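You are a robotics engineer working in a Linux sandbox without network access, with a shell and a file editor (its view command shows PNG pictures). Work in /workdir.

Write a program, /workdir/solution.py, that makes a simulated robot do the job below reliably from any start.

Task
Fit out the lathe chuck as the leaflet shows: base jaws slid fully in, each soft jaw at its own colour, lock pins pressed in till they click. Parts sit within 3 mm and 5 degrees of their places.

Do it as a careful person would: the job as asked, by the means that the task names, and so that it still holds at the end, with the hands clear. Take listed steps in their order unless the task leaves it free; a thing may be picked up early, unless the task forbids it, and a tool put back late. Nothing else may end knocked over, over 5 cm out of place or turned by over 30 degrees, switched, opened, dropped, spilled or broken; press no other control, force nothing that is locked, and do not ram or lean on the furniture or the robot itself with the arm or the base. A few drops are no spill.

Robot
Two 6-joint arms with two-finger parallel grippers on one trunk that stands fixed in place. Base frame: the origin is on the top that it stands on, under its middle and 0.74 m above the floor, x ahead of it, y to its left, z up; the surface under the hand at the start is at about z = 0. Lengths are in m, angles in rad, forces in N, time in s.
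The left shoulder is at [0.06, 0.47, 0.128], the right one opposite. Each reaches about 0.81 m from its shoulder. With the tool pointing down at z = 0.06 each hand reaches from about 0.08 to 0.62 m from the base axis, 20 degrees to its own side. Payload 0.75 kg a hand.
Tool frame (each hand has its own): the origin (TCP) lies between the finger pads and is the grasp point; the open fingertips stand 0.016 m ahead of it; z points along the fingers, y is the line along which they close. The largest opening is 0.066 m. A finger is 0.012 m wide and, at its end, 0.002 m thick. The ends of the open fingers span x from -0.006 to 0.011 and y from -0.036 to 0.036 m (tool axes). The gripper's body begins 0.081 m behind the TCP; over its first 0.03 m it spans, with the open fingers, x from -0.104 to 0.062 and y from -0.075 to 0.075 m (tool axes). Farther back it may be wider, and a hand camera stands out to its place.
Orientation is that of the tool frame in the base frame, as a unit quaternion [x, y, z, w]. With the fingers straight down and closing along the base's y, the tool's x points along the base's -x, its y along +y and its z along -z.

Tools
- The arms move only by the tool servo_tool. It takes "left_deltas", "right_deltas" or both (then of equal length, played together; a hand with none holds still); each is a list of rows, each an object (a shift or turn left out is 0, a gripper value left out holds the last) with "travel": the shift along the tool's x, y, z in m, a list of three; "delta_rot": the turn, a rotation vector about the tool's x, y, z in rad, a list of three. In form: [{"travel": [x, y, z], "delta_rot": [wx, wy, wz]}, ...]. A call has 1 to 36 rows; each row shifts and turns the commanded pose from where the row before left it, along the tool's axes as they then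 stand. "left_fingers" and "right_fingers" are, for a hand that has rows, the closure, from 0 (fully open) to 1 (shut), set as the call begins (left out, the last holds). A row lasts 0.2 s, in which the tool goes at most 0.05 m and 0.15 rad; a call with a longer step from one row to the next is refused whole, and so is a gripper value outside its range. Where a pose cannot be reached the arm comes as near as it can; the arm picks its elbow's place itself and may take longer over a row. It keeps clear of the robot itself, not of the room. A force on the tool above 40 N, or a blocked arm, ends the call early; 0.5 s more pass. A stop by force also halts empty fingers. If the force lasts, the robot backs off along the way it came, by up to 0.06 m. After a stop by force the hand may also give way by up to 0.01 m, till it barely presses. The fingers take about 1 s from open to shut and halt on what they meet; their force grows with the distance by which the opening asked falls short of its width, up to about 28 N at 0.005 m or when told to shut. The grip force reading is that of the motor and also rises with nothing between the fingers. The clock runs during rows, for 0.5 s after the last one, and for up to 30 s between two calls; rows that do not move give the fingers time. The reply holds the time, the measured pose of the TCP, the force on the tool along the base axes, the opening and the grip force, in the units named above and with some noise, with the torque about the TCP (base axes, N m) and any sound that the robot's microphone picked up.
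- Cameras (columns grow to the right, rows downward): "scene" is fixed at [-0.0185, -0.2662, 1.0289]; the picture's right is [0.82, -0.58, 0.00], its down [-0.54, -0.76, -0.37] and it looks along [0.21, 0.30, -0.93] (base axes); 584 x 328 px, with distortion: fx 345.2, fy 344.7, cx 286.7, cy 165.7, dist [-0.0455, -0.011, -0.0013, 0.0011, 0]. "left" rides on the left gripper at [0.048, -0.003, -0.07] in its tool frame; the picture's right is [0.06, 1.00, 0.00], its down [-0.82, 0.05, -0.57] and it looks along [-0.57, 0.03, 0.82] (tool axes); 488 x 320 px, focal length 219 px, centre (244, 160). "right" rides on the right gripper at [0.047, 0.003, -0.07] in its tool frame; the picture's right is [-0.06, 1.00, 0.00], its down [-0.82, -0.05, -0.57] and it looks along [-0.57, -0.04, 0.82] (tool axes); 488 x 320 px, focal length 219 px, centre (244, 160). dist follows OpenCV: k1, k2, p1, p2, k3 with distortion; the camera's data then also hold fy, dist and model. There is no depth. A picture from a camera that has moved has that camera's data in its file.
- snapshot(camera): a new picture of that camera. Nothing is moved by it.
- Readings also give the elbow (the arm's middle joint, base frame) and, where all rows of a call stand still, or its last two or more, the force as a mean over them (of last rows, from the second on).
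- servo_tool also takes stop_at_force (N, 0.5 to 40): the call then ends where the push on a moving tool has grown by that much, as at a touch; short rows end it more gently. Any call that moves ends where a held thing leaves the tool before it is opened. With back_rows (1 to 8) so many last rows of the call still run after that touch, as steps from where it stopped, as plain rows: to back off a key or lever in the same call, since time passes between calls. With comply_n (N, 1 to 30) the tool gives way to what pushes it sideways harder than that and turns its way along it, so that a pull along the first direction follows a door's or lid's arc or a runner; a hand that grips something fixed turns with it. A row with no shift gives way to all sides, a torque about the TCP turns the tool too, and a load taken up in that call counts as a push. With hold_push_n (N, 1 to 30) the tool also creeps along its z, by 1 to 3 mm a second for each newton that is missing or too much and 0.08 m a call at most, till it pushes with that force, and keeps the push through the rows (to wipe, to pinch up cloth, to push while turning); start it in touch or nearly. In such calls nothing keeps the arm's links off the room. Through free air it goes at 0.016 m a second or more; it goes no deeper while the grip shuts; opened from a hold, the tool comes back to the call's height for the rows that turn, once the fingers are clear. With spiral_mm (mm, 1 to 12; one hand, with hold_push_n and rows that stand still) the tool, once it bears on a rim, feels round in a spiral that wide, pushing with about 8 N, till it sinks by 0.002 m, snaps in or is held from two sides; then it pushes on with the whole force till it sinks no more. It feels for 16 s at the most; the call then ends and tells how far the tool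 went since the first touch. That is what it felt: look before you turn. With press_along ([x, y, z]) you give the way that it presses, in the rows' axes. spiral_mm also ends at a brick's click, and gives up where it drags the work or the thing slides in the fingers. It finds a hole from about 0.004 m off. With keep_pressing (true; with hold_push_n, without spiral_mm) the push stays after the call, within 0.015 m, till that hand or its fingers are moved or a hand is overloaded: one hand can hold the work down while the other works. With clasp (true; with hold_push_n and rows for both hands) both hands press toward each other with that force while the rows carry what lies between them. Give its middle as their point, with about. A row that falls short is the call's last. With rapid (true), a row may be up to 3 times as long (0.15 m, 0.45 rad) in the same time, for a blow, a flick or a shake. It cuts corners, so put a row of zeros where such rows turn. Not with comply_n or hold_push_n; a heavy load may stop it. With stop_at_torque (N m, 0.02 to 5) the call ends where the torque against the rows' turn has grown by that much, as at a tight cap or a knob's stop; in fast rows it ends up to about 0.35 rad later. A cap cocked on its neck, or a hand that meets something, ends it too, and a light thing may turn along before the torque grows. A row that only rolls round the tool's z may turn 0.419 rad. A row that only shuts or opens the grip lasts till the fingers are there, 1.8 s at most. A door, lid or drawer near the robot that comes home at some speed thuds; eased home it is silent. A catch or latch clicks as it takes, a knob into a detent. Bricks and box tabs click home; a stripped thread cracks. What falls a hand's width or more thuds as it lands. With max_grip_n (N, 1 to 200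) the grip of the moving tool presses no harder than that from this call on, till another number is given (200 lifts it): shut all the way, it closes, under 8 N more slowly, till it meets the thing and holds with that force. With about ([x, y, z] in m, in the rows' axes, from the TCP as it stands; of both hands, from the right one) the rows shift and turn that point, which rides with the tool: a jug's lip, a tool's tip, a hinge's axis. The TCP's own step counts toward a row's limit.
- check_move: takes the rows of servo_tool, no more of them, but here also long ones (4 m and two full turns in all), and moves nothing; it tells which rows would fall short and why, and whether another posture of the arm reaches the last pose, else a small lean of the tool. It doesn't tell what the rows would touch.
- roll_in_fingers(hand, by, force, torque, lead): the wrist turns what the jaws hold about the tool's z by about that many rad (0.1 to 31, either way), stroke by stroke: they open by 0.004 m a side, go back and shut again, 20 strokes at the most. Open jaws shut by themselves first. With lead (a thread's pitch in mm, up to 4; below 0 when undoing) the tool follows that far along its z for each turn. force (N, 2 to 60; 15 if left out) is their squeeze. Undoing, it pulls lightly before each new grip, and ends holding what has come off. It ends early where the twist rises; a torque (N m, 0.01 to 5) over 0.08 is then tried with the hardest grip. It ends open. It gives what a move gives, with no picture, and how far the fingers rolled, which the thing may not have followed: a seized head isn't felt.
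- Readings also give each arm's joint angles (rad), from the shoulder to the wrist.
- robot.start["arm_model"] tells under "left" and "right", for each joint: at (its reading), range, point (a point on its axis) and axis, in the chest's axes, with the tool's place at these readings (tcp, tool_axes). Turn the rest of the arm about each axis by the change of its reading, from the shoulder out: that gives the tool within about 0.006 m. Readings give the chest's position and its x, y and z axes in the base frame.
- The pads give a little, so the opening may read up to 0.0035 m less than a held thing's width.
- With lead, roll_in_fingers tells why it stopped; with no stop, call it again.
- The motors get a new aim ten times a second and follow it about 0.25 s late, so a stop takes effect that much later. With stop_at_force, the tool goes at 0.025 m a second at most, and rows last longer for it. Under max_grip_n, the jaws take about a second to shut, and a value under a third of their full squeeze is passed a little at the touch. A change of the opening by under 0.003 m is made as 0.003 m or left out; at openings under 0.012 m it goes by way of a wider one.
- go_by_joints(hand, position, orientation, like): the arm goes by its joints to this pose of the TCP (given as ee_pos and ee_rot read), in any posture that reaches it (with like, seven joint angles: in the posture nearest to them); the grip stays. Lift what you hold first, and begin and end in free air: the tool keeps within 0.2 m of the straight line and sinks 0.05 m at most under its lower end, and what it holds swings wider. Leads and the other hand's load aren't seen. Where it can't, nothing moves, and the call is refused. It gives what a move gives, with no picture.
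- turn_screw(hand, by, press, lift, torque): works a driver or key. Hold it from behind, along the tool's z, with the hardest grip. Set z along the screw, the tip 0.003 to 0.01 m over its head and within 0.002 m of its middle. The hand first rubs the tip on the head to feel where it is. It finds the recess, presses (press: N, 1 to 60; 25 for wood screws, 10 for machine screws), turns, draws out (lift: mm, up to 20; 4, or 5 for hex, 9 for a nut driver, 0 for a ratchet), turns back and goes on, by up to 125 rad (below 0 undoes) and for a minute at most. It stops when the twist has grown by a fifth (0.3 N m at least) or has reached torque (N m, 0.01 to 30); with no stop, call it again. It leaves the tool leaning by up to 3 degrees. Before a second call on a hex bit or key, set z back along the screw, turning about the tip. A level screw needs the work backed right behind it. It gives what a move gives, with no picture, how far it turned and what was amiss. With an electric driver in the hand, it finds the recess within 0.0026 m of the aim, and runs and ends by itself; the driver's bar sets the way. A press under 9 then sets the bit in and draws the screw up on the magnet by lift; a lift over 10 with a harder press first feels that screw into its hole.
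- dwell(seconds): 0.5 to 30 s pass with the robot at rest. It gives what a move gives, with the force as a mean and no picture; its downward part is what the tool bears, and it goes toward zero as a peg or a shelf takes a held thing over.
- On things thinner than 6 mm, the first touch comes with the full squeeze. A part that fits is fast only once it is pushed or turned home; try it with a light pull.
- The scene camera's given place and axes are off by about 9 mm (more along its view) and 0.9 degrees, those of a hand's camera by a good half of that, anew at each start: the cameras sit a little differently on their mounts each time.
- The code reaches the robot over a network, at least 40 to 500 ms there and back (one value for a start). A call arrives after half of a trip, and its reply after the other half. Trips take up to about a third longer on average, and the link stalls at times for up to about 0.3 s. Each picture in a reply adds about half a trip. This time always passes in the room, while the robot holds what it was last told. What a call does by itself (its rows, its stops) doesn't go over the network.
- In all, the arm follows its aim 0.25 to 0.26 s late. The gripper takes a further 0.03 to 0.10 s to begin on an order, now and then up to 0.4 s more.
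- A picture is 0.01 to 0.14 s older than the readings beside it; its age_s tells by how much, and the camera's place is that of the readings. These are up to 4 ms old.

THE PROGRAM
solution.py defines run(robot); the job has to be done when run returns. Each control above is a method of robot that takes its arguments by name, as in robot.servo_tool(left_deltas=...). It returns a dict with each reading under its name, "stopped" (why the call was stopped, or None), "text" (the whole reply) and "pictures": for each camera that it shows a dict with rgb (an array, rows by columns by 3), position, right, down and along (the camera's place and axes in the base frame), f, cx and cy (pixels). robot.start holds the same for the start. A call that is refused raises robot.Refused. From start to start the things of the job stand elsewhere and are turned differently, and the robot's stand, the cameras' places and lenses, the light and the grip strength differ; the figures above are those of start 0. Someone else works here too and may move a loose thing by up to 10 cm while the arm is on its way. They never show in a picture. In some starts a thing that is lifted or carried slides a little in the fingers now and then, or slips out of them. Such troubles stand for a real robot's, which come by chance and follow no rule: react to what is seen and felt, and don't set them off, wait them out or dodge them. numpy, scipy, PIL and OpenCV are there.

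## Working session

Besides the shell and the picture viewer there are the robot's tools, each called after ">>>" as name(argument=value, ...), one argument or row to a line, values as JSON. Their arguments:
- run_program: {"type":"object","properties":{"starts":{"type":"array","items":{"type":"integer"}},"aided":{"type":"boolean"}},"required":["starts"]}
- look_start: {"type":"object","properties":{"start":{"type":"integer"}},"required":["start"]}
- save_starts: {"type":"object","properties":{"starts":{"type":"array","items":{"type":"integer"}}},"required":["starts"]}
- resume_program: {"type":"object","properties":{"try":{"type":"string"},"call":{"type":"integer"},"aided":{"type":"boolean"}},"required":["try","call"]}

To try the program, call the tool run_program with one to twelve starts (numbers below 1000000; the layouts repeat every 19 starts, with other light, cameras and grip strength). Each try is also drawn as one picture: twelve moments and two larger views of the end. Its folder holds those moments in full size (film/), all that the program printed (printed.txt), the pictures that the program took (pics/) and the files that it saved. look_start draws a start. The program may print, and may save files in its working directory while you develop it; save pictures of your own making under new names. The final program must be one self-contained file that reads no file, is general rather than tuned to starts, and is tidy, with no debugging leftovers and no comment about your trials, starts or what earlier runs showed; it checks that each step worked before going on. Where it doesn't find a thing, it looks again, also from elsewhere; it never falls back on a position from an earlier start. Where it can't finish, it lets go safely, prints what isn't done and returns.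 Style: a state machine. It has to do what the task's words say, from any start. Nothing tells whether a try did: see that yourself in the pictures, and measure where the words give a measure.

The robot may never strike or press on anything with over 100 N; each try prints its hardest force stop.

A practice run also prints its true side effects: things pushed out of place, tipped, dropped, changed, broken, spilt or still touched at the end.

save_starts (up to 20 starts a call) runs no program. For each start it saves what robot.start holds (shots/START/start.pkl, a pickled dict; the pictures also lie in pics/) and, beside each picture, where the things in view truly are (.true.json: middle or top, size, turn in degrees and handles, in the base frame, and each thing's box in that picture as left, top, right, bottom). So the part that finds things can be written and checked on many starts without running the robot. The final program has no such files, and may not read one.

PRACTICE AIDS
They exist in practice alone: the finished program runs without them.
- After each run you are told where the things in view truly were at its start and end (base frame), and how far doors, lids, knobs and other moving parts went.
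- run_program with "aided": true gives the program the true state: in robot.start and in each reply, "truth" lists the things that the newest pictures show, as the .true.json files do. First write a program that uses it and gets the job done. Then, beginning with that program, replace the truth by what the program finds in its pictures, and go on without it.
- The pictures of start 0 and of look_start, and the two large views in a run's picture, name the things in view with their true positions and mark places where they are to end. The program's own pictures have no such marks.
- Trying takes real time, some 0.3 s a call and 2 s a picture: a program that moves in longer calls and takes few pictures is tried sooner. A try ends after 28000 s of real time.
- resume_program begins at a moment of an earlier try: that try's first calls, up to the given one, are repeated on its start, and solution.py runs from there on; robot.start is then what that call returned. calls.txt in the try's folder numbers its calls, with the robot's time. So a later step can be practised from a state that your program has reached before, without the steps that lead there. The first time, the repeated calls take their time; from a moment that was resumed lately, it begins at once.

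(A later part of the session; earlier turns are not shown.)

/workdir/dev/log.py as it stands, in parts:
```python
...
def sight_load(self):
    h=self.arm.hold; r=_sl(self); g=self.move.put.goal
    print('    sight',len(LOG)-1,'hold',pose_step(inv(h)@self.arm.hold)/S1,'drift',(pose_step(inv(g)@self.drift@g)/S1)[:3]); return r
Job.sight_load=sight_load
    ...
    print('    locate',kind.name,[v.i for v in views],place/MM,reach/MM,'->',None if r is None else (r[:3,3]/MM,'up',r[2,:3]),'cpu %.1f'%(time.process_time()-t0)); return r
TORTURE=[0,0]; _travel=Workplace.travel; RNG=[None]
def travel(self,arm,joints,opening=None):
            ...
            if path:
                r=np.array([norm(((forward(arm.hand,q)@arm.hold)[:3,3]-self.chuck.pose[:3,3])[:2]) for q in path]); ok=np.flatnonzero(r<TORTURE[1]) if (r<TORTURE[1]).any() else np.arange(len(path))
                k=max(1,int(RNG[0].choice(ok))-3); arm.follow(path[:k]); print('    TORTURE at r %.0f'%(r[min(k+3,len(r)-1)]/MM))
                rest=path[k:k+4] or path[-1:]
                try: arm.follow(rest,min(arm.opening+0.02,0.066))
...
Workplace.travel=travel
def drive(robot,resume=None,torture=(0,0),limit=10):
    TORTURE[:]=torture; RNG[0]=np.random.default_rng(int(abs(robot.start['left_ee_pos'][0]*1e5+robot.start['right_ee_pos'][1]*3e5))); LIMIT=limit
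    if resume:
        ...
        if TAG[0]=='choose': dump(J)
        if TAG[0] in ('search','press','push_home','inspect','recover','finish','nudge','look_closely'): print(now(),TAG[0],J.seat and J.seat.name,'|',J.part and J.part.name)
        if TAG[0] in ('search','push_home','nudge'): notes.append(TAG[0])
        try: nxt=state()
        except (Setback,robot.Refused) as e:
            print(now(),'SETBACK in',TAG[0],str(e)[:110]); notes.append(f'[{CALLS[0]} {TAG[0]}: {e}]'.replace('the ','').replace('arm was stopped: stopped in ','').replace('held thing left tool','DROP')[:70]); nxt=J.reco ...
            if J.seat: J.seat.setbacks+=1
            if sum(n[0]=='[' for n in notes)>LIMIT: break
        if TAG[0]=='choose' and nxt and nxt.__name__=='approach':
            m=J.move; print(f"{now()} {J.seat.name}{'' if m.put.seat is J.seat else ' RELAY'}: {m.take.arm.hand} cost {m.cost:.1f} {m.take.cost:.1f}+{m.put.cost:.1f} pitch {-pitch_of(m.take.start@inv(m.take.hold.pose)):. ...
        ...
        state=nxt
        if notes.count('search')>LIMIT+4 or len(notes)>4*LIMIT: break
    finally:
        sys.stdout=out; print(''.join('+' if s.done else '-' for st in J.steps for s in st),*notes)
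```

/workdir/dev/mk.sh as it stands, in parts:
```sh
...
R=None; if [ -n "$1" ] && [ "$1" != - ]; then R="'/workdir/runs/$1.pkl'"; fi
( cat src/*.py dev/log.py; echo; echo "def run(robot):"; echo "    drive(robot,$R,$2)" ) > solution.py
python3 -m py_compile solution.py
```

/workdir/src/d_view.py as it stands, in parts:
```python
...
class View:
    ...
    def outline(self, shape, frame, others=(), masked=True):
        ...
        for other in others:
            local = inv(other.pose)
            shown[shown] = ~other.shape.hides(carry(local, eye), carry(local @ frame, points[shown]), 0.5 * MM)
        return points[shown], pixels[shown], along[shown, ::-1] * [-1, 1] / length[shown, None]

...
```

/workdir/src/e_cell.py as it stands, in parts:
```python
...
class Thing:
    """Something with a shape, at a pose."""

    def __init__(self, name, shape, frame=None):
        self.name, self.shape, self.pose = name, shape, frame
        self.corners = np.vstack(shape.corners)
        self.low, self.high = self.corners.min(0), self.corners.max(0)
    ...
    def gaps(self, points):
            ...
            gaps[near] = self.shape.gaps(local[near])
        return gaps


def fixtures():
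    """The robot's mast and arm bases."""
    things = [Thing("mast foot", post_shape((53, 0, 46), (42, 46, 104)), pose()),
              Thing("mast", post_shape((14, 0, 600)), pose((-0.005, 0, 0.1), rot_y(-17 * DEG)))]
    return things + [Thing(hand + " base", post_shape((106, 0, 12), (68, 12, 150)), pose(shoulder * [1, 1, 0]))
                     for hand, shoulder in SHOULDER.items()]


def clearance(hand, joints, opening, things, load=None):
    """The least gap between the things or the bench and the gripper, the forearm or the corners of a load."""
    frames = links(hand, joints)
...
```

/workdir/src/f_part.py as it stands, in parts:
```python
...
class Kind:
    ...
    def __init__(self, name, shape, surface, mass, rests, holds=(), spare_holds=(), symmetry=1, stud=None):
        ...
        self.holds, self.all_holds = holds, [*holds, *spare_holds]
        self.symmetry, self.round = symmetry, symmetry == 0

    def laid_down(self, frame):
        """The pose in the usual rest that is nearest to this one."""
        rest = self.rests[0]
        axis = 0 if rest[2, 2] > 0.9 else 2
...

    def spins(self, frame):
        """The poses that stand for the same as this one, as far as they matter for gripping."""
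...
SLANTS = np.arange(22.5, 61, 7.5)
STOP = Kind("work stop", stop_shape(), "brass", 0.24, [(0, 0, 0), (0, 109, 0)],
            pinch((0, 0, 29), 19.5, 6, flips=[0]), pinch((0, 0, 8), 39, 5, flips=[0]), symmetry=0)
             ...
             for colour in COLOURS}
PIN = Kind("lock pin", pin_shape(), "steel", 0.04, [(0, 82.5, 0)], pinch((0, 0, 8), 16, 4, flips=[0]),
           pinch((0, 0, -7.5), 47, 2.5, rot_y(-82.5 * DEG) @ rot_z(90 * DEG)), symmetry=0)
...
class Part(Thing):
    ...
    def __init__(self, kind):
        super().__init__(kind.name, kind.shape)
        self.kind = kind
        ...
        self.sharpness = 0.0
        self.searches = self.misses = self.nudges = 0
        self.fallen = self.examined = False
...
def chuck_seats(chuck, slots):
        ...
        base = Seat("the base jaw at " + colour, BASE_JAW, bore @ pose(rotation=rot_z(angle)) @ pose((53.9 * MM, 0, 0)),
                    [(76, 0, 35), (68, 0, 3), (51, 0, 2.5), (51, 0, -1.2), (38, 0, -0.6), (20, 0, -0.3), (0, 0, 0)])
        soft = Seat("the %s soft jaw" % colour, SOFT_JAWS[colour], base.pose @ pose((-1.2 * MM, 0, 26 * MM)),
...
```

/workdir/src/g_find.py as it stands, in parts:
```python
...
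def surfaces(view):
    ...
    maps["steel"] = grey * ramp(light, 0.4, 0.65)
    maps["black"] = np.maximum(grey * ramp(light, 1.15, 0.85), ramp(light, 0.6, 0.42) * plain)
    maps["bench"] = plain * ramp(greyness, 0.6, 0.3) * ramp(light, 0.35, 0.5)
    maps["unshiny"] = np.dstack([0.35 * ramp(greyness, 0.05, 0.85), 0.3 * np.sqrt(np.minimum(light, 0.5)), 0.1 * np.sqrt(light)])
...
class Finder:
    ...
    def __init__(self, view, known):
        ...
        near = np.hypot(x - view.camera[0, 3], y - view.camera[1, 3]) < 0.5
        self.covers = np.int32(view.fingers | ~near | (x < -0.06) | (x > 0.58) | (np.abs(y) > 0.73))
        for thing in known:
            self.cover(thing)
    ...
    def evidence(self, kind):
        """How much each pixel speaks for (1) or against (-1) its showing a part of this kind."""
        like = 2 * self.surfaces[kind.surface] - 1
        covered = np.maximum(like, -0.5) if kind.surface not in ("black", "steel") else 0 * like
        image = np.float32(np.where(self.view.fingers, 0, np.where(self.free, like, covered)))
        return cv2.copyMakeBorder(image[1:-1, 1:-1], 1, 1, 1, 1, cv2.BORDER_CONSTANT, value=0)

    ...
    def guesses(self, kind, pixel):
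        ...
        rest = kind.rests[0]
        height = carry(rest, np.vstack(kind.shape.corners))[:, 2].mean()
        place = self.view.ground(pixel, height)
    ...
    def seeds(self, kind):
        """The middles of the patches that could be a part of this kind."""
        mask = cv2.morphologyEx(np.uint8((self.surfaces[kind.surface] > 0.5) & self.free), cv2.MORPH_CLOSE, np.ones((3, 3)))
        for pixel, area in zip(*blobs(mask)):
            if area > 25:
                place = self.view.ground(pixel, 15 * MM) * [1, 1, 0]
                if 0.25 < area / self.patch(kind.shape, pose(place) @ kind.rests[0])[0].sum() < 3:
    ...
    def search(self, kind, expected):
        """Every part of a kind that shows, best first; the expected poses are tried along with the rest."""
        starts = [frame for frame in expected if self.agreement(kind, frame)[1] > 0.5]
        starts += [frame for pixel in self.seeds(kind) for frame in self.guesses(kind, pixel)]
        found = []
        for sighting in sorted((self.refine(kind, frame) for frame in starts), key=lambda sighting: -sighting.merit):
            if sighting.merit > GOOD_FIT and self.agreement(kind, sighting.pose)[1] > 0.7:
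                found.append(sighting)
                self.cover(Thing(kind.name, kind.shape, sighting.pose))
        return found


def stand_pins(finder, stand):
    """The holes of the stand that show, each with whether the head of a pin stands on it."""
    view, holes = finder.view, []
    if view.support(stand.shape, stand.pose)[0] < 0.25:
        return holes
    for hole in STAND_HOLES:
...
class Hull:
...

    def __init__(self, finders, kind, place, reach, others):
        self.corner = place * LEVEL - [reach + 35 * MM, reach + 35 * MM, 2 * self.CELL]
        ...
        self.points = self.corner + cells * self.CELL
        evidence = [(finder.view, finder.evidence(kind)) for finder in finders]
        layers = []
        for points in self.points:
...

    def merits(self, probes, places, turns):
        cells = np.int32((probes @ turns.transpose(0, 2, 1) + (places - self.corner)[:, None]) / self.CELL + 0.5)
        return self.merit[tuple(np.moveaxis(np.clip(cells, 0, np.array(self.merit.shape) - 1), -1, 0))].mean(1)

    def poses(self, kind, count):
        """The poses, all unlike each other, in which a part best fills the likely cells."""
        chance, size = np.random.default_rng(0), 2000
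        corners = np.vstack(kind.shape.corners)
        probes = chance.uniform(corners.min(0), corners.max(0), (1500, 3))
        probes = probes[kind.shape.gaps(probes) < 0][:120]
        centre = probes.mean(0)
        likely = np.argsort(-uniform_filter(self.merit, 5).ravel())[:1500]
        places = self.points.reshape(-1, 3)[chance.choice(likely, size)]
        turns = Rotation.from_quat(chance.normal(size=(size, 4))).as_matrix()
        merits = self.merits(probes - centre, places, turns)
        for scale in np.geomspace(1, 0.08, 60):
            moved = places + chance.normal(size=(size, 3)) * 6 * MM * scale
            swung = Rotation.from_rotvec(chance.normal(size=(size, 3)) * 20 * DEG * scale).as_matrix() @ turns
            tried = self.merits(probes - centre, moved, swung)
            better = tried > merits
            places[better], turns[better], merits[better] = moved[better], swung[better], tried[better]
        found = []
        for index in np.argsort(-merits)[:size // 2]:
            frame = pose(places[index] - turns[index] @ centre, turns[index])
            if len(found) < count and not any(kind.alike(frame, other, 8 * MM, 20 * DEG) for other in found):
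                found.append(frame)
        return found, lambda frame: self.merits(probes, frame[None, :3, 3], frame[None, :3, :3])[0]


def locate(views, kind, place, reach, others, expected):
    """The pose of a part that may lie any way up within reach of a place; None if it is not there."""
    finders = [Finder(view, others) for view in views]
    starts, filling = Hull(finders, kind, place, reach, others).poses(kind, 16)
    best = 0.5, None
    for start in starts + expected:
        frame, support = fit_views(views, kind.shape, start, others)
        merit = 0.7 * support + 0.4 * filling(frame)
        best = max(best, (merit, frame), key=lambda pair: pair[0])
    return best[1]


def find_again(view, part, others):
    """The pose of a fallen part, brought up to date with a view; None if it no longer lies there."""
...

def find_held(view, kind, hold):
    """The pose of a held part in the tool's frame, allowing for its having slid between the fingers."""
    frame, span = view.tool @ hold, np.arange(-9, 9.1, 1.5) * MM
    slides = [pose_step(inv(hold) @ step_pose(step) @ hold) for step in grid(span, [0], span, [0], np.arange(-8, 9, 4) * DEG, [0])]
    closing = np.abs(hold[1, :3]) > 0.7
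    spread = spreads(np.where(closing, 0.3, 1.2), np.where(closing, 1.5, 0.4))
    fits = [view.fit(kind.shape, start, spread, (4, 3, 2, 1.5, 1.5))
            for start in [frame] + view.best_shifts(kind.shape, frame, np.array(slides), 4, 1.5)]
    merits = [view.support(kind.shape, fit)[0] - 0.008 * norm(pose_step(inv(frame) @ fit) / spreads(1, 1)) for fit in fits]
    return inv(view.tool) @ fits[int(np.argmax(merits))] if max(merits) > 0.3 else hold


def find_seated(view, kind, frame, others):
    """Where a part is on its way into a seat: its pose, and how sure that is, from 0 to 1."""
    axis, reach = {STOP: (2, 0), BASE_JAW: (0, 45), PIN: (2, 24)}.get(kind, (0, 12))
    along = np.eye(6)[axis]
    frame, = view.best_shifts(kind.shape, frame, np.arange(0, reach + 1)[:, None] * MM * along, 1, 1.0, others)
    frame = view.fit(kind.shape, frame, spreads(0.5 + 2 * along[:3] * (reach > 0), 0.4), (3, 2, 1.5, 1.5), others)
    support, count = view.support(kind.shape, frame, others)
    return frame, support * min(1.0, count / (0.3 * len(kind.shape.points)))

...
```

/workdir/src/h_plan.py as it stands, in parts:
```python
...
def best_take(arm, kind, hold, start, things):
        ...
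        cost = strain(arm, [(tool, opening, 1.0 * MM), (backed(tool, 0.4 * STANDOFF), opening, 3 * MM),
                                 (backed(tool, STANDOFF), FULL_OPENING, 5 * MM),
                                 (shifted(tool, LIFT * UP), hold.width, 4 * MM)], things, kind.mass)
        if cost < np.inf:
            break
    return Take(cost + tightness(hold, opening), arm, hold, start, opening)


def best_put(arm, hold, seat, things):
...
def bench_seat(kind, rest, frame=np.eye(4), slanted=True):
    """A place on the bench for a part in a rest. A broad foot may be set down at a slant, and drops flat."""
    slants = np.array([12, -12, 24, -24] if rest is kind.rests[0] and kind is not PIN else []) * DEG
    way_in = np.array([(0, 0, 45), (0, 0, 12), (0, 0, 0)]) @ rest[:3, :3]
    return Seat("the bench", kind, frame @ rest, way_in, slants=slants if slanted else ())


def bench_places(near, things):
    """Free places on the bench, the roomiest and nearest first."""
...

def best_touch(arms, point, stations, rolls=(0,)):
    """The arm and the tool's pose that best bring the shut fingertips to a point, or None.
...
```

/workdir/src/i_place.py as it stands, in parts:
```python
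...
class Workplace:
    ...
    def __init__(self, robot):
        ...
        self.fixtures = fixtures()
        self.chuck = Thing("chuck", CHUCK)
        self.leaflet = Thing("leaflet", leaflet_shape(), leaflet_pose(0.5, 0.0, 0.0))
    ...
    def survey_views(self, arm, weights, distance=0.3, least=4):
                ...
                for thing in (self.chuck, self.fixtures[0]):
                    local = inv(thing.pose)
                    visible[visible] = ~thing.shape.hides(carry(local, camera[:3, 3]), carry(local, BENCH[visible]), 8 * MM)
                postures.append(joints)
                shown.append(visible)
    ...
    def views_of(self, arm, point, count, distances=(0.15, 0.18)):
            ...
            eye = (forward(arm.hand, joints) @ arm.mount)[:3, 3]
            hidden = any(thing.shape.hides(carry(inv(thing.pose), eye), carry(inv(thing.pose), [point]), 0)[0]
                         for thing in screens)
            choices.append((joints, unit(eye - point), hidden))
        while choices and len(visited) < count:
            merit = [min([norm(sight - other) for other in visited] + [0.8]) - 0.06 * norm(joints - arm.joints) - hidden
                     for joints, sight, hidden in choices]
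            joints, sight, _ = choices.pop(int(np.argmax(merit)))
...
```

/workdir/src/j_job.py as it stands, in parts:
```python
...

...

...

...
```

View /workdir/view/a.png

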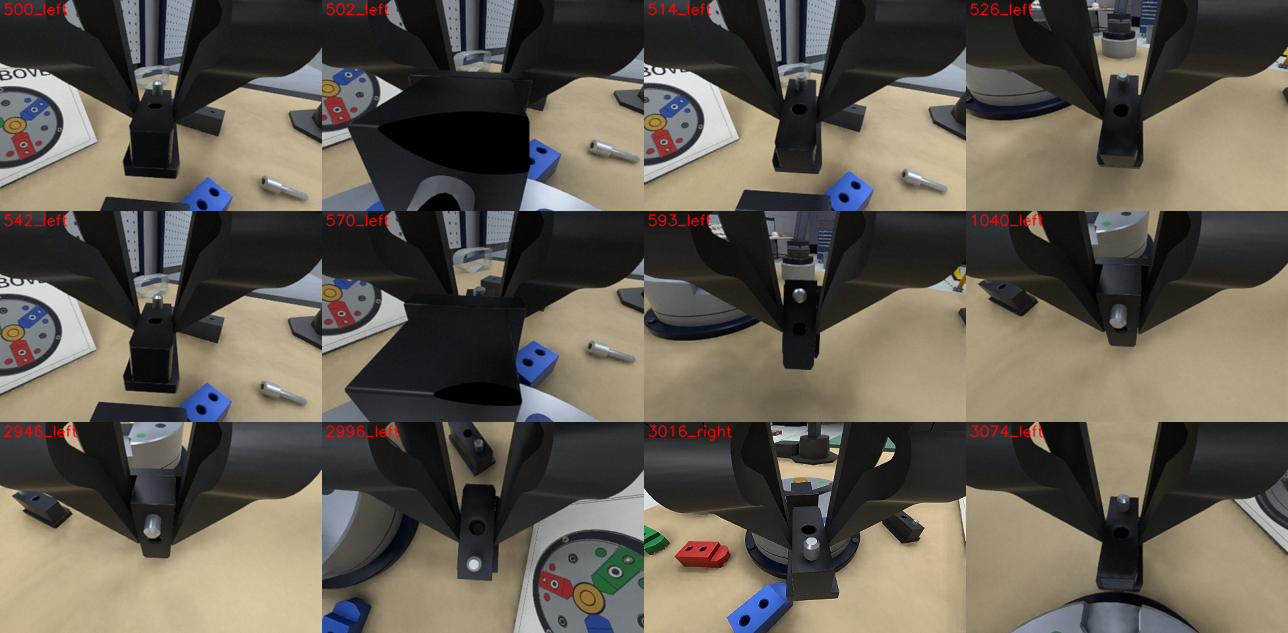

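```bash
cd /workdir && cp -r src /tmp/src_ctx5 && cat > /tmp/e.py <<'E'
exec(open('/workdir/dev/ed.py').read())
# ---- things
sub('src/e_cell.py','''    """Something with a shape, at a pose."""

    def __init__(self, name, shape, frame=None):
        self.name, self.shape, self.pose = name, shape, frame
''','''    """Something with a shape, at a pose, and the sorts of surface that it shows."""

    def __init__(self, name, shape, frame=None, surfaces=("black", "steel")):
        self.name, self.shape, self.pose, self.surfaces = name, shape, frame, surfaces
''')
sub('src/e_cell.py','''        return gaps


def fixtures''','''        return gaps

    def hides(self, eye, points, grow=0.0):
        """Which of the points an eye at this place cannot see for it."""
        local = inv(self.pose)
        return self.shape.hides(carry(local, eye), carry(local, points), grow)


def hidden(eye, points, things):
    return np.any([thing.hides(eye, points) for thing in things], axis=0)


def fixtures''')
sub('src/d_view.py','''            local = inv(other.pose)
            shown[shown] = ~other.shape.hides(carry(local, eye), carry(local @ frame, points[shown]), 0.5 * MM)
''','''            shown[shown] = ~other.hides(eye, carry(frame, points[shown]), 0.5 * MM)
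''')
sub('src/i_place.py','''                    local = inv(thing.pose)
                    visible[visible] = ~thing.shape.hides(carry(local, camera[:3, 3]), carry(local, BENCH[visible]), 8 * MM)
''','''                    visible[visible] = ~thing.hides(camera[:3, 3], BENCH[visible], 8 * MM)
''')
between('src/i_place.py','            hidden = any(thing.shape.hides','        while choices and','''            choices.append((joints, unit(eye - point), hidden(eye, [point], screens)[0]))
''')
sub('src/i_place.py','''- 0.06 * norm(joints - arm.joints) - hidden
                     for joints, sight, hidden in choices]''','''- 0.06 * norm(joints - arm.joints) - screened
                     for joints, sight, screened in choices]''')
sub('src/i_place.py','Thing("chuck", CHUCK)','Thing("chuck", CHUCK, surfaces=["steel"])')
# ---- parts
sub('src/f_part.py','super().__init__(kind.name, kind.shape)','super().__init__(kind.name, kind.shape, surfaces=[kind.surface])')
sub('src/f_part.py','''    def spins(self, frame):''','''    def rests_on_bench(self, frame):
        """Whether a part could lie like this with nothing to lean on."""
        tilts = [abs(np.arccos(rest[2, 2]) - np.arccos(np.clip(frame[2, 2], -1, 1))) if self.round
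                 else np.arccos(np.clip(rest[2, :3] @ frame[2, :3], -1, 1)) for rest in self.rests]
        return min(tilts) < 12 * DEG and abs(carry(frame, np.vstack(self.shape.corners))[:, 2].min()) < 7 * MM

    def spins(self, frame):''')
sub('src/f_part.py','[(0, 0, 0), (0, 109, 0)],','[(0, 0, 0), (0, 109, 0), (0, 180, 0)],')
sub('src/f_part.py','0.04, [(0, 82.5, 0)], pinch','0.04, [(0, 82.5, 0), (0, 180, 0)], pinch')
sub('src/f_part.py','[(76, 0, 35), (68, 0, 3), (51, 0, 2.5), (51, 0, -1.2)','[(76, 0, 35), (68, 0, 7), (51, 0, 6.5), (51, 0, -1.2)')
# ---- finding
sub('src/g_find.py','''    maps["black"] = np.maximum(grey * ramp(light, 1.15, 0.85), ramp(light, 0.6, 0.42) * plain)
''','''    maps["dark"] = ramp(light, 0.6, 0.42) * plain
    maps["black"] = np.maximum(grey * ramp(light, 1.15, 0.85), maps["dark"])
''')
sub('src/g_find.py','''        self.covers = np.int32(view.fingers | ~near | (x < -0.06) | (x > 0.58) | (np.abs(y) > 0.73))
''','''        self.beyond = ~view.fingers & (~near | (x < -0.06) | (x > 0.58) | (np.abs(y) > 0.73))
        self.covers = np.int32(view.fingers | self.beyond)
''')
between('src/g_find.py','        like = 2 * self.surfaces[kind.surface] - 1\n        covered','        return cv2.copyMakeBorder','''        alike = [painted for thing, painted in self.known.items() if kind.surface in thing.surfaces]
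        on_things = np.maximum(2 * self.surfaces["dark" if kind.surface == "black" else kind.surface] - 1, -0.5)
        image = np.where(self.free, 2 * self.surfaces[kind.surface] - 1, on_things)
        image = np.float32(np.where(np.any(alike + [self.view.fingers, self.beyond], axis=0), 0, image))
''')
between('src/g_find.py','        mask = cv2.morphologyEx(np.uint8((self.surfaces[kind.surface] > 0.5) & self.free)','                place = self.view.ground(pixel, 15','''        mask = np.uint8((self.surfaces[kind.surface] > 0.5) & (self.free | self.beyond))
        for pixel, area in zip(*blobs(cv2.morphologyEx(mask, cv2.MORPH_CLOSE, np.ones((3, 3))))):
            if area > 25 and not self.beyond[round(pixel[1]), round(pixel[0])]:
''')
between('src/g_find.py','        starts = [frame for frame in expected if self.agreement','def stand_pins','''        found = []
        starts = [(frame, 0.3) for frame in expected if self.agreement(kind, frame)[1] > 0.3]
        starts += [(frame, 0.7) for pixel in self.seeds(kind) for frame in self.guesses(kind, pixel)]
        fits = [(self.refine(kind, frame), least_share) for frame, least_share in starts]
        for sighting, least_share in sorted(fits, key=lambda fit: -fit[0].merit):
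            share = self.agreement(kind, sighting.pose)[1]
            if sighting.merit > GOOD_FIT + 0.15 * (share < 0.7) and share > max(least_share, 0.7 * sighting.share):
                found.append(sighting)
                self.cover(Thing(kind.name, kind.shape, sighting.pose))
        return found


''')
between('src/g_find.py','    def merits(self, probes, places, turns):','def find_again','''    def merits(self, probes, places, turns):
        cells = np.int32((probes @ turns.transpose(0, 2, 1) + (places - self.corner)[:, None]) / self.CELL + 0.5)
        return self.merit[tuple(np.moveaxis(np.clip(cells, 0, np.array(self.merit.shape) - 1), -1, 0))].mean(1)

    def poses(self, kind, count):
        """The poses, all unlike each other, in which a part best fills the likely cells."""
        chance, size = np.random.default_rng(0), 2000
        centre = kind.probes.mean(0)
        likely = np.argsort(-uniform_filter(self.merit, 5).ravel())[:1500]
        places = self.points.reshape(-1, 3)[chance.choice(likely, size)]
        turns = Rotation.from_quat(chance.normal(size=(size, 4))).as_matrix()
        merits = self.merits(kind.probes - centre, places, turns)
        for scale in np.geomspace(1, 0.08, 60):
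            moved = places + chance.normal(size=(size, 3)) * 6 * MM * scale
            swung = Rotation.from_rotvec(chance.normal(size=(size, 3)) * 20 * DEG * scale).as_matrix() @ turns
            tried = self.merits(kind.probes - centre, moved, swung)
            better = tried > merits
            places[better], turns[better], merits[better] = moved[better], swung[better], tried[better]
        found = []
        for index in np.argsort(-merits)[:size // 2]:
            frame = pose(places[index] - turns[index] @ centre, turns[index])
            if len(found) < count and not any(kind.alike(frame, other, 8 * MM, 20 * DEG) for other in found):
                found.append(frame)
        return found


def filling(evidence, points, others):
    """How strongly the views, each with its evidence, speak for a part's being at those of the points that they show."""
    votes = np.concatenate([sample(image, view.project([points]))[0, ~hidden(view.camera[:3, 3], points, others)]
                            for view, image in evidence])
    return votes.sum() / max(np.count_nonzero(votes), len(points))


def locate(views, kind, place, reach, others, expected):
    """The pose of a part that may lie any way up within reach of a place; None if it is not there."""
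    evidence = [(view, Finder(view, others).evidence(kind)) for view in views]
    best = 0.6, None
    for start in Hull(evidence, place, reach, others).poses(kind, 16) + expected:
        frame, support = fit_views(views, kind.shape, start, others)
        gap = min(thing.gaps(carry(frame, kind.shape.points)).min() for thing in others)
        if gap > -5 * MM and (gap < 5 * MM or kind.rests_on_bench(frame)):
            merit = 0.7 * support + 0.4 * filling(evidence, carry(frame, kind.probes), others)
            best = max(best, (merit, frame), key=lambda pair: pair[0])
    return best[1]


''')
sub('src/g_find.py','def __init__(self, finders, kind, place, reach, others):','def __init__(self, evidence, place, reach, others):')
sub('src/g_find.py','''        evidence = [(finder.view, finder.evidence(kind)) for finder in finders]
        layers''','        layers')
sub('src/f_part.py','''        self.symmetry, self.round = symmetry, symmetry == 0
''','''        self.symmetry, self.round = symmetry, symmetry == 0
        self.corners = np.vstack(shape.corners)
        probes = np.random.default_rng(0).uniform(self.corners.min(0), self.corners.max(0), (1500, 3))
        self.probes = probes[shape.gaps(probes) < 0][:120]
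''')
sub('src/f_part.py','carry(frame, np.vstack(self.shape.corners))[:, 2].min()) < 7','carry(frame, self.corners)[:, 2].min()) < 7')
sub('src/g_find.py','carry(rest, np.vstack(kind.shape.corners))','carry(rest, kind.corners)')
between('src/g_find.py','def find_held(','def find_seated','''def find_held(view, kind, hold):
    """The pose of a held part in the tool's frame, allowing for its having slid or swung; None if it is not made out."""
    closing = np.abs(hold[1, :3]) > 0.7
    spread = spreads(np.where(closing, 0.3, 1.2), np.where(closing, 1.5, 0.4))
    span, pad = np.arange(-9, 9.1, 1.5) * MM, pose((3.5 * MM, 0, 12 * MM))
    slides = [pad @ step_pose(step) @ inv(pad) for step in grid(span, [0], span, [0], np.arange(-8, 9, 4) * DEG, [0])]
    best = 0.3, None
    for swing in np.array([0, 20, -20, 40, -40, 60, -60, 80, -80, 100, -100]) * DEG:
        swung = pad @ pose(rotation=rot_y(swing)) @ inv(pad) @ hold
        frame, steps = view.tool @ swung, np.array([pose_step(inv(swung) @ slide @ swung) for slide in slides])
        for start in [frame] + view.best_shifts(kind.shape, frame, steps, 4, 1.5):
            fit = view.fit(kind.shape, start, spread, (4, 3, 2, 1.5, 1.5))
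            change = min(norm(pose_step(inv(view.tool @ hold) @ fit) / spreads(1, 1)), 15)
            best = max(best, (view.support(kind.shape, fit)[0] - 0.008 * change, inv(view.tool) @ fit), key=lambda pair: pair[0])
        if swing == 0 and best[0] > 0.5:
            break
    return best[1]


''')
# ---- planning
sub('src/h_plan.py','''                                 (backed(tool, STANDOFF), FULL_OPENING, 5 * MM),
                                 (shifted(tool, LIFT * UP), hold.width, 4 * MM)], things, kind.mass)
        if cost < np.inf:
            break
''','''                            (backed(tool, STANDOFF), FULL_OPENING, 5 * MM),
                            (shifted(tool, LIFT * UP), hold.width, 4 * MM)], things, kind.mass)
        if cost < np.inf:
            near = [thing for thing in things if thing.gaps(start[None, :3, 3])[0] < 60 * MM]
            cost += 5 * np.mean(hidden((backed(tool, STANDOFF) @ arm.mount)[:3, 3], carry(start, kind.probes[:30]), near))
            break
''')
between('src/h_plan.py','def bench_places(','def best_touch(','''def bench_places(things):
    """Free places on the bench, the roomiest first, each with a cost for its lack of room."""
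    places = grid(np.arange(0.1, 0.44, 0.03), np.arange(-0.39, 0.4, 0.03), [0.012])
    room = np.minimum(np.min([thing.gaps(places) for thing in things], axis=0), 0.1)
    merit = np.where(room > 48 * MM, room - 0.1 * np.linalg.norm(np.abs(places) - (0.28, 0.2, 0), axis=1), -np.inf)
    while merit.max() > -np.inf:
        best = merit.argmax()
        merit[np.linalg.norm(places - places[best], axis=1) < 85 * MM] = -np.inf
        yield places[best] * LEVEL, 20 * (0.1 - room[best])


def bench_seats(kind, rest, place, slanted):
    yaws = [0] if kind.round and abs(rest[2, 2]) > 0.9 else range(0, 360, 30)
    return [bench_seat(kind, rest, pose(place, rot_z(yaw * DEG)), slanted) for yaw in yaws]


@functools.lru_cache(maxsize=None)
def rest_costs(kind, slanted):
    """For each rest and hold, the least that it can cost to have the fingers on a part that lies so."""
    def cost(seat, hold):
        tools = [(goal @ inv(hold.pose), slant) for goal, slant in seat.goals(hold)]
        return min([tilt_cost(tool) + slant_cost(slant) for tool, slant in tools
                    if from_above(tool) and abs(tool[2, 1]) < 0.24
                    and carry(tool, gripper_points(round(hold.width / MM)))[:, 2].min() > MM], default=np.inf)

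    return np.array([[cost(bench_seat(kind, rest, slanted=slanted), hold) for hold in kind.all_holds] for rest in kind.rests])


class Relay:
    """Ways of laying a part down elsewhere, or another way up, to grip it anew.

    A grip is an arm with a hold, a spot a pose on the bench. What it costs to put (0) or to take (1) the part at a spot
    with a grip begins as a guess, and is worked out once the best series of moves relies on it.
    """

    def __init__(self, arms, part, things):
        self.part, self.things, kind = part, things, part.kind
        self.grips = list(itertools.product(arms, kind.all_holds))
        firsts = {(take.arm, id(take.hold)): take for take in takes(arms, part, kind.all_holds, things)}
        self.firsts = [firsts.get((arm, id(hold)), Take(np.inf, arm, hold, None, None)) for arm, hold in self.grips]
        self.spots, groups, rests, tolls = [], [], [], []
        for group, ((place, toll), rest) in enumerate(itertools.product(
                itertools.islice(bench_places(things), 14), range(len(kind.rests) if part.fallen else 1))):
            spots = bench_seats(kind, kind.rests[rest], place, part.fallen)
            self.spots += spots
            for column, value in ((groups, group), (rests, rest), (tolls, toll + 2 * norm(place - part.middle))):
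                column += [value] * len(spots)
        self.groups, self.tolls = np.array(groups), np.array(tolls)
        guesses = [rest_costs(kind, part.fallen), rest_costs(kind, False) + [tightness(hold) for hold in kind.all_holds]]
        self.costs = np.tile(np.float32(guesses)[:, rests], len(arms)) + 1.5
        self.known = np.isinf(self.costs)

    def work_out(self, taking, spot, grip):
        arm, hold = self.grips[grip]
        for index in np.flatnonzero(self.groups == self.groups[spot]):
            seat = self.spots[index]
            ways = [best_take(arm, seat.kind, hold, start, self.things)
                    for _, _, start in reaches_for(seat.kind, seat.pose, [hold])] if taking \\
                else [best_put(arm, hold, seat, self.things)]
            self.costs[taking, index, grip] = min([way.cost for way in ways], default=np.inf)
            self.known[taking, index, grip] = True

    def best_series(self, costs, lasts):
        """The cost of the best series of up to three relays, and its entries in the table of costs."""
        stages, held = [], lasts
        for _ in range(3 if self.part.fallen else 1):
            lying = (costs[1] + held).min(1) + self.tolls
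            stages.append((held, lying))
            onward = (costs[0] + lying[:, None]).min(0)
            held = np.minimum(lasts, onward + REGRIP)
        totals = onward + [take.cost for take in self.firsts]
        grip, entries = totals.argmin(), []
        for held, lying in stages[::-1]:
            spot = (costs[0, :, grip] + lying).argmin()
            entries.append((0, spot, grip))
            grip = (costs[1, spot] + held).argmin()
            entries.append((1, spot, grip))
            if held[grip] == lasts[grip]:
                break
        return totals.min(), entries

    def move_for(self, seat):
        """The first move of the best series that ends at a seat; its cost is inf if there is none."""
        if not self.spots:
            return Move(np.inf, self.part, None, None)
        usual = {id(hold) for hold in seat.kind.holds}
        lasts = np.float32([best_put(arm, hold, seat, self.things).cost if id(hold) in usual else np.inf
                            for arm, hold in self.grips])
        for _ in range(1200):
            cost, entries = self.best_series(self.costs, lasts)
            guessed = [entry for entry in entries if not self.known[entry]]
            if cost == np.inf or not guessed:
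                break
            for entry in guessed:
                self.work_out(*entry)
        cost, ((_, spot, grip), *_) = self.best_series(np.where(self.known, self.costs, np.inf), lasts)
        return Move(cost, self.part, self.firsts[grip], best_put(*self.grips[grip], self.spots[spot], self.things))


def aside_put(arm, kind, hold, things):
    """The best way of laying a held part down anywhere on the bench; the cost is inf if there is none."""
    places = sorted(bench_places(things), key=lambda place: place[1] + 6 * norm(place[0] - arm.tool[:3, 3]))[:6]
    best = Put(np.inf, None, None)
    for rest, (place, _) in itertools.product(kind.rests, places):
        if best.cost > AWKWARD:
            puts = [best_put(arm, hold, spot, things) for spot in bench_seats(kind, rest, place, True)]
            best = min(puts + [best], key=lambda put: put.cost)
    return best


''')
# ---- the job
between('src/j_job.py','        for parts in ([part for part in loose if part.fallen], loose):','            plans = [(seat, move) for seat','''        relay = functools.lru_cache(maxsize=None)(lambda part: Relay(self.arms, part, self.obstacles(part)))
        for parts in ([part for part in loose if part.fallen], loose):
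            plans = [(seat, self.best_move(seat, parts, relay)) for seat in seats]
''')
sub('src/j_job.py','def best_move(self, seat, parts):','def best_move(self, seat, parts, relay):')
sub('src/j_job.py','[relay_move(self.arms, part, seat, self.obstacles(part)) for part in parts]','[relay(part).move_for(seat) for part in parts]')
E
python3 /tmp/e.py && cat > /tmp/a.py <<'E'
exec(open('/workdir/dev/off.py').read())
for st in ('019_start15/state135','019_start15/state104','019_start3/state225','019_start3/state284','019_start10/state178','019_start10/state550','019_start10/state434','019_start7/state224'):
    J=job_from(st); t=time.process_time(); nxt=J.choose(); m=J.move
    print(st,nxt.__name__,J.seat.name,'cpu %.1f'%(time.process_time()-t),end=' ')
    if m: print(m.take.arm.hand,'cost %.1f %.1f+%.1f'%(m.cost,m.take.cost,m.put.cost),'pitch %.0f>%.0f'%tuple(-np.degrees(np.arctan2(T[2,0],-T[2,2])) for T in (m.take.start@inv(m.take.hold.pose),m.put.goal@inv(m.take.hold.pose))),m.put.seat.pose[:3,3],m.put.seat.pose[2,:3])
    else: print()
E
time python3 /tmp/a.py
```

```text
019_start15/state135 approach the work stop cpu 4.5 left cost 10.5 0.2+0.4 pitch -4>-4 [0.1 0.2 0. ] [-0.9  0.  -0.3]
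019_start15/state104 approach the work stop cpu 10.2 left cost 14.0 2.1+1.8 pitch 37>-33 [0.1 0.2 0. ] [-0.9  0.  -0.3]
019_start3/state225 approach the base jaw at green cpu 6.8 right cost 30.8 4.3+0.3 pitch 10>10 [ 0.4 -0.3  0. ] [ 0.  -1.  -0.2]
019_start3/state284 approach the base jaw at green cpu 4.7 right cost 15.4 4.8+5.8 pitch -42>48 [ 0.4 -0.4  0. ] [0. 0. 1.]
019_start10/state178 approach the base jaw at blue cpu 1.7 left cost 28.3 1.3+1.6 pitch 0>-0 [0.4 0.3 0. ] [ 0.   1.  -0.2]
019_start10/state550 approach the lock pin at green cpu 13.3 right cost 9.6 1.0+0.6 pitch -0>-0 [ 0.1 -0.1  0. ] [-1.   0.   0.1]
019_start10/state434 look_closely the blue soft jaw cpu 0.7 
019_start7/state224 look_closely the base jaw at green cpu 1.4 
real	0m44.507s
user	0m44.234s
sys	0m0.154s
```

```bash
cd /workdir && cat > /tmp/e.py <<'E'
exec(open('/workdir/dev/ed.py').read())
between('src/j_job.py','    def sight_load(self):','    def let_go(self):','''    @property
    def swung(self):
        return norm(pose_step(self.arm.hold @ inv(self.move.take.hold.pose))[3:]) > 10 * DEG

    def sight_load(self):
        """Sees how the part lies in the fingers and where its seat is, and tells whether the part was made out."""
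        arm, seat = self.arm, self.move.put.seat
        self.check_load()
        view = self.look(arm)
        hold = find_held(view, self.part.kind, arm.hold)
        if hold is None:
            return False
        arm.hold = hold
        if seat is self.seat:
            held = Thing(self.part.name, self.part.shape, view.tool @ hold)
            self.drift = self.chuck_drift(view, held)
            if seat.under:
                self.judge(view, seat.under, self.drift, held)
        return True

    def bring(self):
        arm, seat = self.arm, self.move.put.seat
        self.drift = np.eye(4)
        joints = inverse(arm.hand, self.tool_for(seat.way_in[0]))
        if joints is None:
            raise Setback("%s is out of reach" % seat.name)
        self.travel(arm, joints)
        seen = self.sight_load()
        if seen and not self.swung and seat is self.seat:
            arm.line(self.tool_for(seat.way_in[1] + seat.play()), 8 * MM)
            seen = self.sight_load()
        if self.swung:
            return self.adapt
        if seat is not self.seat:
            return self.set_down
        self.seat.setbacks += not seen
        return self.insert if seen else self.lay_aside

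    def adapt(self):
        """Plans anew how to put down a part that has swung in the fingers."""
        _, part, take, put = self.move
        self.seat.setbacks += 1
        take = take._replace(hold=Hold(self.arm.hold, take.hold.width))
        self.move = self.move._replace(take=take, put=best_put(self.arm, take.hold, put.seat, self.obstacles()))
        return self.bring if self.move.put.cost < AWKWARD else self.lay_aside

    def lay_aside(self):
        put = aside_put(self.arm, self.part.kind, self.move.take.hold, self.obstacles())
        if put.cost == np.inf:
            return self.finish
        self.move = self.move._replace(put=put)
        return self.bring

    def insert(self):
        """Takes the part in by stages. Where it is held up, it is drawn back; the next try aims a little aside."""
        arm, (_, seat, goal) = self.arm, self.move.put
        sliding = seat.kind is BASE_JAW
        outward = seat.pose[:3, 0] if sliding else UP
        first, second = FEELERS[seat.blocks % len(FEELERS)]
        aside = seat.play() + second * goal[:3, 1] / (1 + sliding) + first * (UP / 2 if sliding else goal[:3, 0])
        before = self.tool_for(seat.way_in[1] + aside)
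        arm.settle(before, 0.6 * MM)
        if norm(np.cross((arm.tool - before)[:3, 3], outward)) > 5 * MM:
            arm.failures.append(self.tool_for(seat.way_in[-1]))
            raise Setback("the arm does not get to %s" % seat.name)
        for index in range(2, len(seat.way_in)):
            if not self.advance(index, aside):
                seat.blocks += 1
                arm.failures.append(self.tool_for(seat.way_in[-1]))
                arm.line(shifted(arm.tool, ((before - arm.tool)[:3, 3] @ outward + 3 * MM) * outward), 5 * MM, free=False)
                raise Setback("%s is blocked" % seat.name)
        return self.release

    def advance(self, index, aside):
        """Goes one stage of the way in, gently and then more firmly, and tells whether the part got there."""
        seat = self.seat
        shift, last = seat.way_in[index], index == len(seat.way_in) - 1
        target, back = self.tool_for(shift + (seat.play() if last else aside)), unit(seat.way_in[index - 1] - shift)
        if seat.kind is PIN:
            forces, leeway = [0, 2], 7 if last else 3
        else:
            forces, leeway = ([4 if seat.kind is BASE_JAW else 2, 6], 1.5) if last else ([0, 3], 3)
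        for force in forces:
            self.arm.push(target, -force * back, 3 * MM, stop_at_force=20)
            self.check_load()
            miss = (self.arm.tool - target)[:3, 3]
            if seat.kind is BASE_JAW and index > 3 and miss[2] > 3.8 * MM:
                return False
            if miss @ back < leeway * MM:
                break
        return miss @ back < max(leeway, 4.4 if seat.kind is BASE_JAW else 3) * MM

''')
between('src/j_job.py','        if self.holding:\n            if self.seat.setbacks % 4','        if arm.load:','''        if self.holding:
            if self.seat.setbacks > PATIENCE + 3:
                return self.finish
            return self.bring if self.seat.setbacks % 4 and self.seat.setbacks < PATIENCE else self.lay_aside
''')
sub('src/j_job.py','''        self.stand_off(take)
        self.look_again()
        start = min(part.kind.spins(part.pose), key=lambda start: norm(pose_step(inv(take.start) @ start)[3:]))
        self.move = self.move._replace(take=best_take(self.arm, part.kind, take.hold, start, self.obstacles(part)))
        if self.move.take.cost == np.inf or norm(pose_step(inv(take.start) @ start) / spreads(15, 15)) > 1:
            self.arm.failures.append(take.start @ inv(take.hold.pose))
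            return self.choose
        return self.grasp
''','''        self.arm.failures.append(take.start @ inv(take.hold.pose))
        self.stand_off(take)
        self.look_again()
        start = min(part.kind.spins(part.pose), key=lambda start: norm(pose_step(inv(take.start) @ start)[3:]))
        self.move = self.move._replace(take=best_take(self.arm, part.kind, take.hold, start, self.obstacles(part)))
        if self.move.take.cost == np.inf or norm(pose_step(inv(take.start) @ start) / spreads(15, 15)) > 1:
            return self.choose
        self.arm.failures.pop()
        return self.grasp
''')
sub('src/j_job.py','''        usual = part.kind.alike(part.kind.laid_down(goal), goal, 3 * MM, 5 * DEG)
''','''        usual = part.kind.alike(part.kind.laid_down(spot.pose), spot.pose, 3 * MM, 5 * DEG)
        part.relays += 1
        if part.relays > 3:
            self.seat.setbacks += 1
            arm.failures.append(arm.tool)
''')
sub('src/j_job.py','arm, part, (_, spot, goal) = self.arm, self.part, self.move.put\n        arm.line(self.tool_for(spot','arm, part, spot = self.arm, self.part, self.move.put.seat\n        arm.line(self.tool_for(spot')
sub('src/f_part.py','self.searches = self.misses = self.nudges = 0','self.searches = self.misses = self.nudges = self.relays = 0')
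sub('src/j_job.py','''PATIENCE = 14
MOST_SETBACKS = 60
MOST_STATES = 800
''','''PATIENCE = 20
MOST_SECONDS = 4000
MOST_STATES = 800
''')
sub('src/j_job.py','''    # ---- finding things
''','''    @property
    def clock(self):
        return max(arm.reply["clock"] for arm in self.arms)

    # ---- finding things
''')
open('/workdir/src/k_run.py','w').write('''

def run(robot):
    job = Job(robot)
    state, last_tries = job.get_bearings, 5
    for count in itertools.count():
        if state is None or not last_tries:
            break
        if job.clock > MOST_SECONDS or count > MOST_STATES:
            state, last_tries = job.finish, last_tries - 1
        try:
            state = state()
        except (Setback, robot.Refused) as setback:
            print("Setback: %s." % setback)
            if job.seat:
                job.seat.setbacks += 1
            state = job.recover
    job.report()
''')
E
python3 /tmp/e.py && cat > dev/pl.py <<'E'
exec(open('/workdir/dev/off.py').read())
rng=np.random.default_rng(int(sys.argv[1]))
for st in sys.argv[2:]:
  J=job_from(st)
  for name in ('work stop','base jaw','red soft jaw','lock pin'):
    part=[p for p in J.parts if p.name==name][0]; old=part.pose; k=part.kind; seat=[s for s in J.seats if s.kind is k][rng.integers(3) if name in('base jaw','lock pin') else 0]
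    for r in range(1,len(k.rests)):
        for _ in range(50):
            part.pose=pose(old[:3,3]*LEVEL+rng.normal(size=3)*0.03*LEVEL,rot_z(rng.uniform(0,7)))@k.rests[r]
            if min(t.gaps(carry(part.pose,k.corners)).min() for t in J.obstacles(part))>0.003: break
        part.fallen=True; log=[]; t=time.process_time()
        for n in range(7):
            m=J.best_move(seat,[part],lambda p:Relay(J.arms,p,J.obstacles(p)))
            if m is None: log.append('NONE'); break
            log.append('%s%.0f'%(m.take.arm.hand[0],m.cost))
            if m.put.seat is seat: break
            part.pose=pose(rng.normal(size=3)*0.002*LEVEL)@m.put.seat.pose; part.fallen=not k.alike(k.laid_down(part.pose),part.pose,0.003,0.1)
        print(name,r,*log,'cpu %.0f'%(time.process_time()-t),end=' | ',flush=True)
    part.pose=old; part.fallen=False
  print()
E
ls runs/019_start3/ runs/019_start10 runs/019_start15 | grep -E '^state[0-9]{2}\.' | head; (python3 dev/pl.py 1 019_start3/state67 > /tmp/p1 2>&1 & python3 dev/pl.py 2 019_start15/state67 > /tmp/p2 2>&1; wait); cat /tmp/p1 /tmp/p2
```

```text
state72.pkl
state80.pkl
state94.pkl
state67.pkl
state80.pkl
state67.pkl
state84.pkl
work stop 1 l12 l1 cpu 5 | work stop 2 l15 l12 l12 l1 cpu 12 | base jaw 1 l8 l1 cpu 1 | base jaw 2 l10 l1 cpu 1 | base jaw 3 l16 l1 cpu 1 | base jaw 4 l25 l12 l1 cpu 2 | base jaw 5 l24 l7 l1 cpu 2 | red soft jaw 1 r8 r1 cpu 1 | red soft jaw 2 r16 r8 r1 cpu 1 | red soft jaw 3 r8 r1 cpu 1 | red soft jaw 4 r29 r16 r7 r1 cpu 3 | lock pin 1 NONE cpu 3 | 
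work stop 1 l10 l11 l11 l11 l11 l11 l11 cpu 20 | work stop 2 l15 l12 l12 l12 l12 l12 l12 cpu 21 | base jaw 1 l10 l3 cpu 1 | base jaw 2 l9 l9 l2 cpu 1 | base jaw 3 l15 l2 cpu 1 | base jaw 4 l26 l13 l2 cpu 1 | base jaw 5 l13 l9 l9 l2 cpu 2 | red soft jaw 1 r9 r8 r1 cpu 1 | red soft jaw 2 r8 r1 cpu 1 | red soft jaw 3 r9 r1 cpu 1 | red soft jaw 4 r28 r16 r8 r1 cpu 1 | lock pin 1 NONE cpu 3 | 
```

```bash
cd /workdir && cat > /tmp/e.py <<'E'
exec(open('/workdir/dev/ed.py').read())
between('src/h_plan.py','    def best_series(self','    def move_for(','''    def best_series(self, costs, lasts):
        """The cost of the best series of up to three relays, the last to the usual rest, and its entries in the table."""
        best, stages, held = (np.inf, [(0, 0, 0)]), [], lasts
        for count in range(3 if self.part.fallen else 1):
            lying = np.where(count or self.usual, (costs[1] + held).min(1) + self.tolls, np.inf)
            stages.insert(0, (held, lying))
            held = (costs[0] + lying[:, None]).min(0) + REGRIP
            totals = held - REGRIP + self.first_costs
            grip, entries = totals.argmin(), []
            for onward, lying in stages:
                spot = (costs[0, :, grip] + lying).argmin()
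                entries.append((0, spot, grip))
                grip = (costs[1, spot] + onward).argmin()
                entries.append((1, spot, grip))
            best = min(best, (totals.min(), entries))
        return best

''')
sub('src/h_plan.py','''        self.groups, self.tolls = np.array(groups), np.array(tolls)
''','''        self.groups, self.tolls, self.usual = np.array(groups), np.array(tolls), np.array(rests) == 0
        self.first_costs = np.array([take.cost for take in self.firsts])
''')
E
python3 /tmp/e.py; cat > /tmp/a.py <<'E'
exec(open('/workdir/dev/off.py').read())
J=job_from('019_start3/state67'); p=J.parts[-1]; p.pose=pose((0.3,-0.38,0))@PIN.rests[1]; p.fallen=True
R=Relay(J.arms,p,J.obstacles(p)); f=np.flatnonzero(np.isfinite(R.first_costs)); print(f,R.first_costs[f]); print(rest_costs(PIN,True)[:,:48])
print(R.move_for(J.seats[-1]).cost)
E
python3 /tmp/a.py; (python3 dev/pl.py 1 019_start3/state67 > /tmp/p1 2>&1 & python3 dev/pl.py 2 019_start15/state67 > /tmp/p2 2>&1; wait); cat /tmp/p1 /tmp/p2
```

```text
[161 162 163 164 165 166 167 168 169 170 171 172 173] [6.2 5.  4.  3.  2.2 1.5 1.2 1.  1.  1.3 1.9 2.7 3.7]
[[inf inf inf inf 3.9 2.9 2.1 1.3 0.8 0.3 0.1 0.  0.1 0.3 0.8 1.3 2.1 inf inf inf inf inf inf inf inf inf inf inf inf inf 3.9 2.9 2.1 1.3 0.8 0.3 0.1 0.  0.1 0.3 0.8 1.3 2.1 inf inf inf
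  inf inf]
 [inf inf inf inf inf inf inf inf inf inf inf inf inf inf inf inf inf 3.9 2.9 2.1 1.3 0.8 0.3 0.1 0.  0.1 0.3 0.8 1.3 2.1 inf inf inf inf inf inf inf inf inf inf inf inf inf inf inf inf
  inf inf]]
inf
work stop 1 l12 l1 cpu 7 | work stop 2 l26 l13 l1 cpu 12 | base jaw 1 l9 l1 cpu 1 | base jaw 2 l20 l7 l1 cpu 2 | base jaw 3 l16 l1 cpu 1 | base jaw 4 l25 l12 l1 cpu 1 | base jaw 5 l24 l7 l1 cpu 2 | red soft jaw 1 r8 r1 cpu 1 | red soft jaw 2 r19 r7 r1 cpu 1 | red soft jaw 3 r8 r1 cpu 1 | red soft jaw 4 r37 r25 r7 r1 cpu 4 | lock pin 1 NONE cpu 3 | 
work stop 1 l12 l2 cpu 5 | work stop 2 l25 l12 l2 cpu 9 | base jaw 1 l11 r1 cpu 2 | base jaw 2 l10 r1 cpu 2 | base jaw 3 l16 r1 cpu 2 | base jaw 4 l15 r1 cpu 2 | base jaw 5 l26 l10 r1 cpu 5 | red soft jaw 1 r11 r1 cpu 1 | red soft jaw 2 r9 r1 cpu 1 | red soft jaw 3 r19 r8 r1 cpu 1 | red soft jaw 4 r39 r27 r8 r1 cpu 2 | lock pin 1 NONE cpu 3 | 
```

```bash
cd /workdir && cat > /tmp/e.py <<'E'
exec(open('/workdir/dev/ed.py').read())
sub('src/h_plan.py','''    slants = np.array([12, -12, 24, -24] if rest is kind.rests[0] and kind is not PIN else []) * DEG
''','''    slants = np.array([12, -12, 24, -24] if slanted and rest is kind.rests[0] else []) * DEG
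''')
sub('src/h_plan.py','way_in, slants=slants if slanted else ())','way_in, slants=slants)')
sub('src/h_plan.py','A broad foot may be set down at a slant, and drops flat.','For its usual rest it may be set down at a slant, and drops flat.')
between('dev/log.py',"                r=np.array([norm(((forward","                rest=path[k","""                k=max(1,int(len(path)*RNG[0].uniform(*TORTURE[1:]))); arm.follow(path[:k]); print('    TORTURE at',(arm.tool@arm.hold)[:3,3]/MM)
""")
sub('dev/log.py','TORTURE=[0,0]','TORTURE=[0,0,0]')
sub('dev/log.py','torture=(0,0),limit=10','torture=(0,0,0),limit=1700')
sub('dev/log.py',"; LIMIT=limit","")
sub('dev/log.py',"            if sum(n[0]=='[' for n in notes)>LIMIT: break\n","")
sub('dev/log.py',"if notes.count('search')>LIMIT+4 or len(notes)>4*LIMIT: break","if J.clock>limit or len(notes)>60: notes.append('LIMIT'); break")
sub('dev/log.py',"if TAG[0] in ('search','press','push_home','inspect','recover','finish','nudge','look_closely')","if TAG[0] in ('search','press','push_home','inspect','recover','finish','nudge','look_closely','adapt','lay_aside')")
sub('dev/log.py',"if TAG[0] in ('search','push_home','nudge'): notes","if TAG[0] in ('search','push_home','nudge','adapt','lay_aside'): notes")
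sub('dev/log.py',"print('    sight',len(LOG)-1,'hold'","print('    sight',len(LOG)-1,r,'hold'")
sub('dev/log.py',"print(''.join('+' if s.done else '-' for st in J.steps for s in st),*notes)","print(''.join('+' if s.done else '-' for st in J.steps for s in st),*notes[:24])")
sub('dev/log.py',".replace('held thing left tool','DROP')[:70])",".replace('held thing left tool','DROP').split('; commanded')[0][:70])")
E
python3 /tmp/e.py; python3 /tmp/a.py | tail -1; dev/mk.sh
```

```text
17.78688003514596
```

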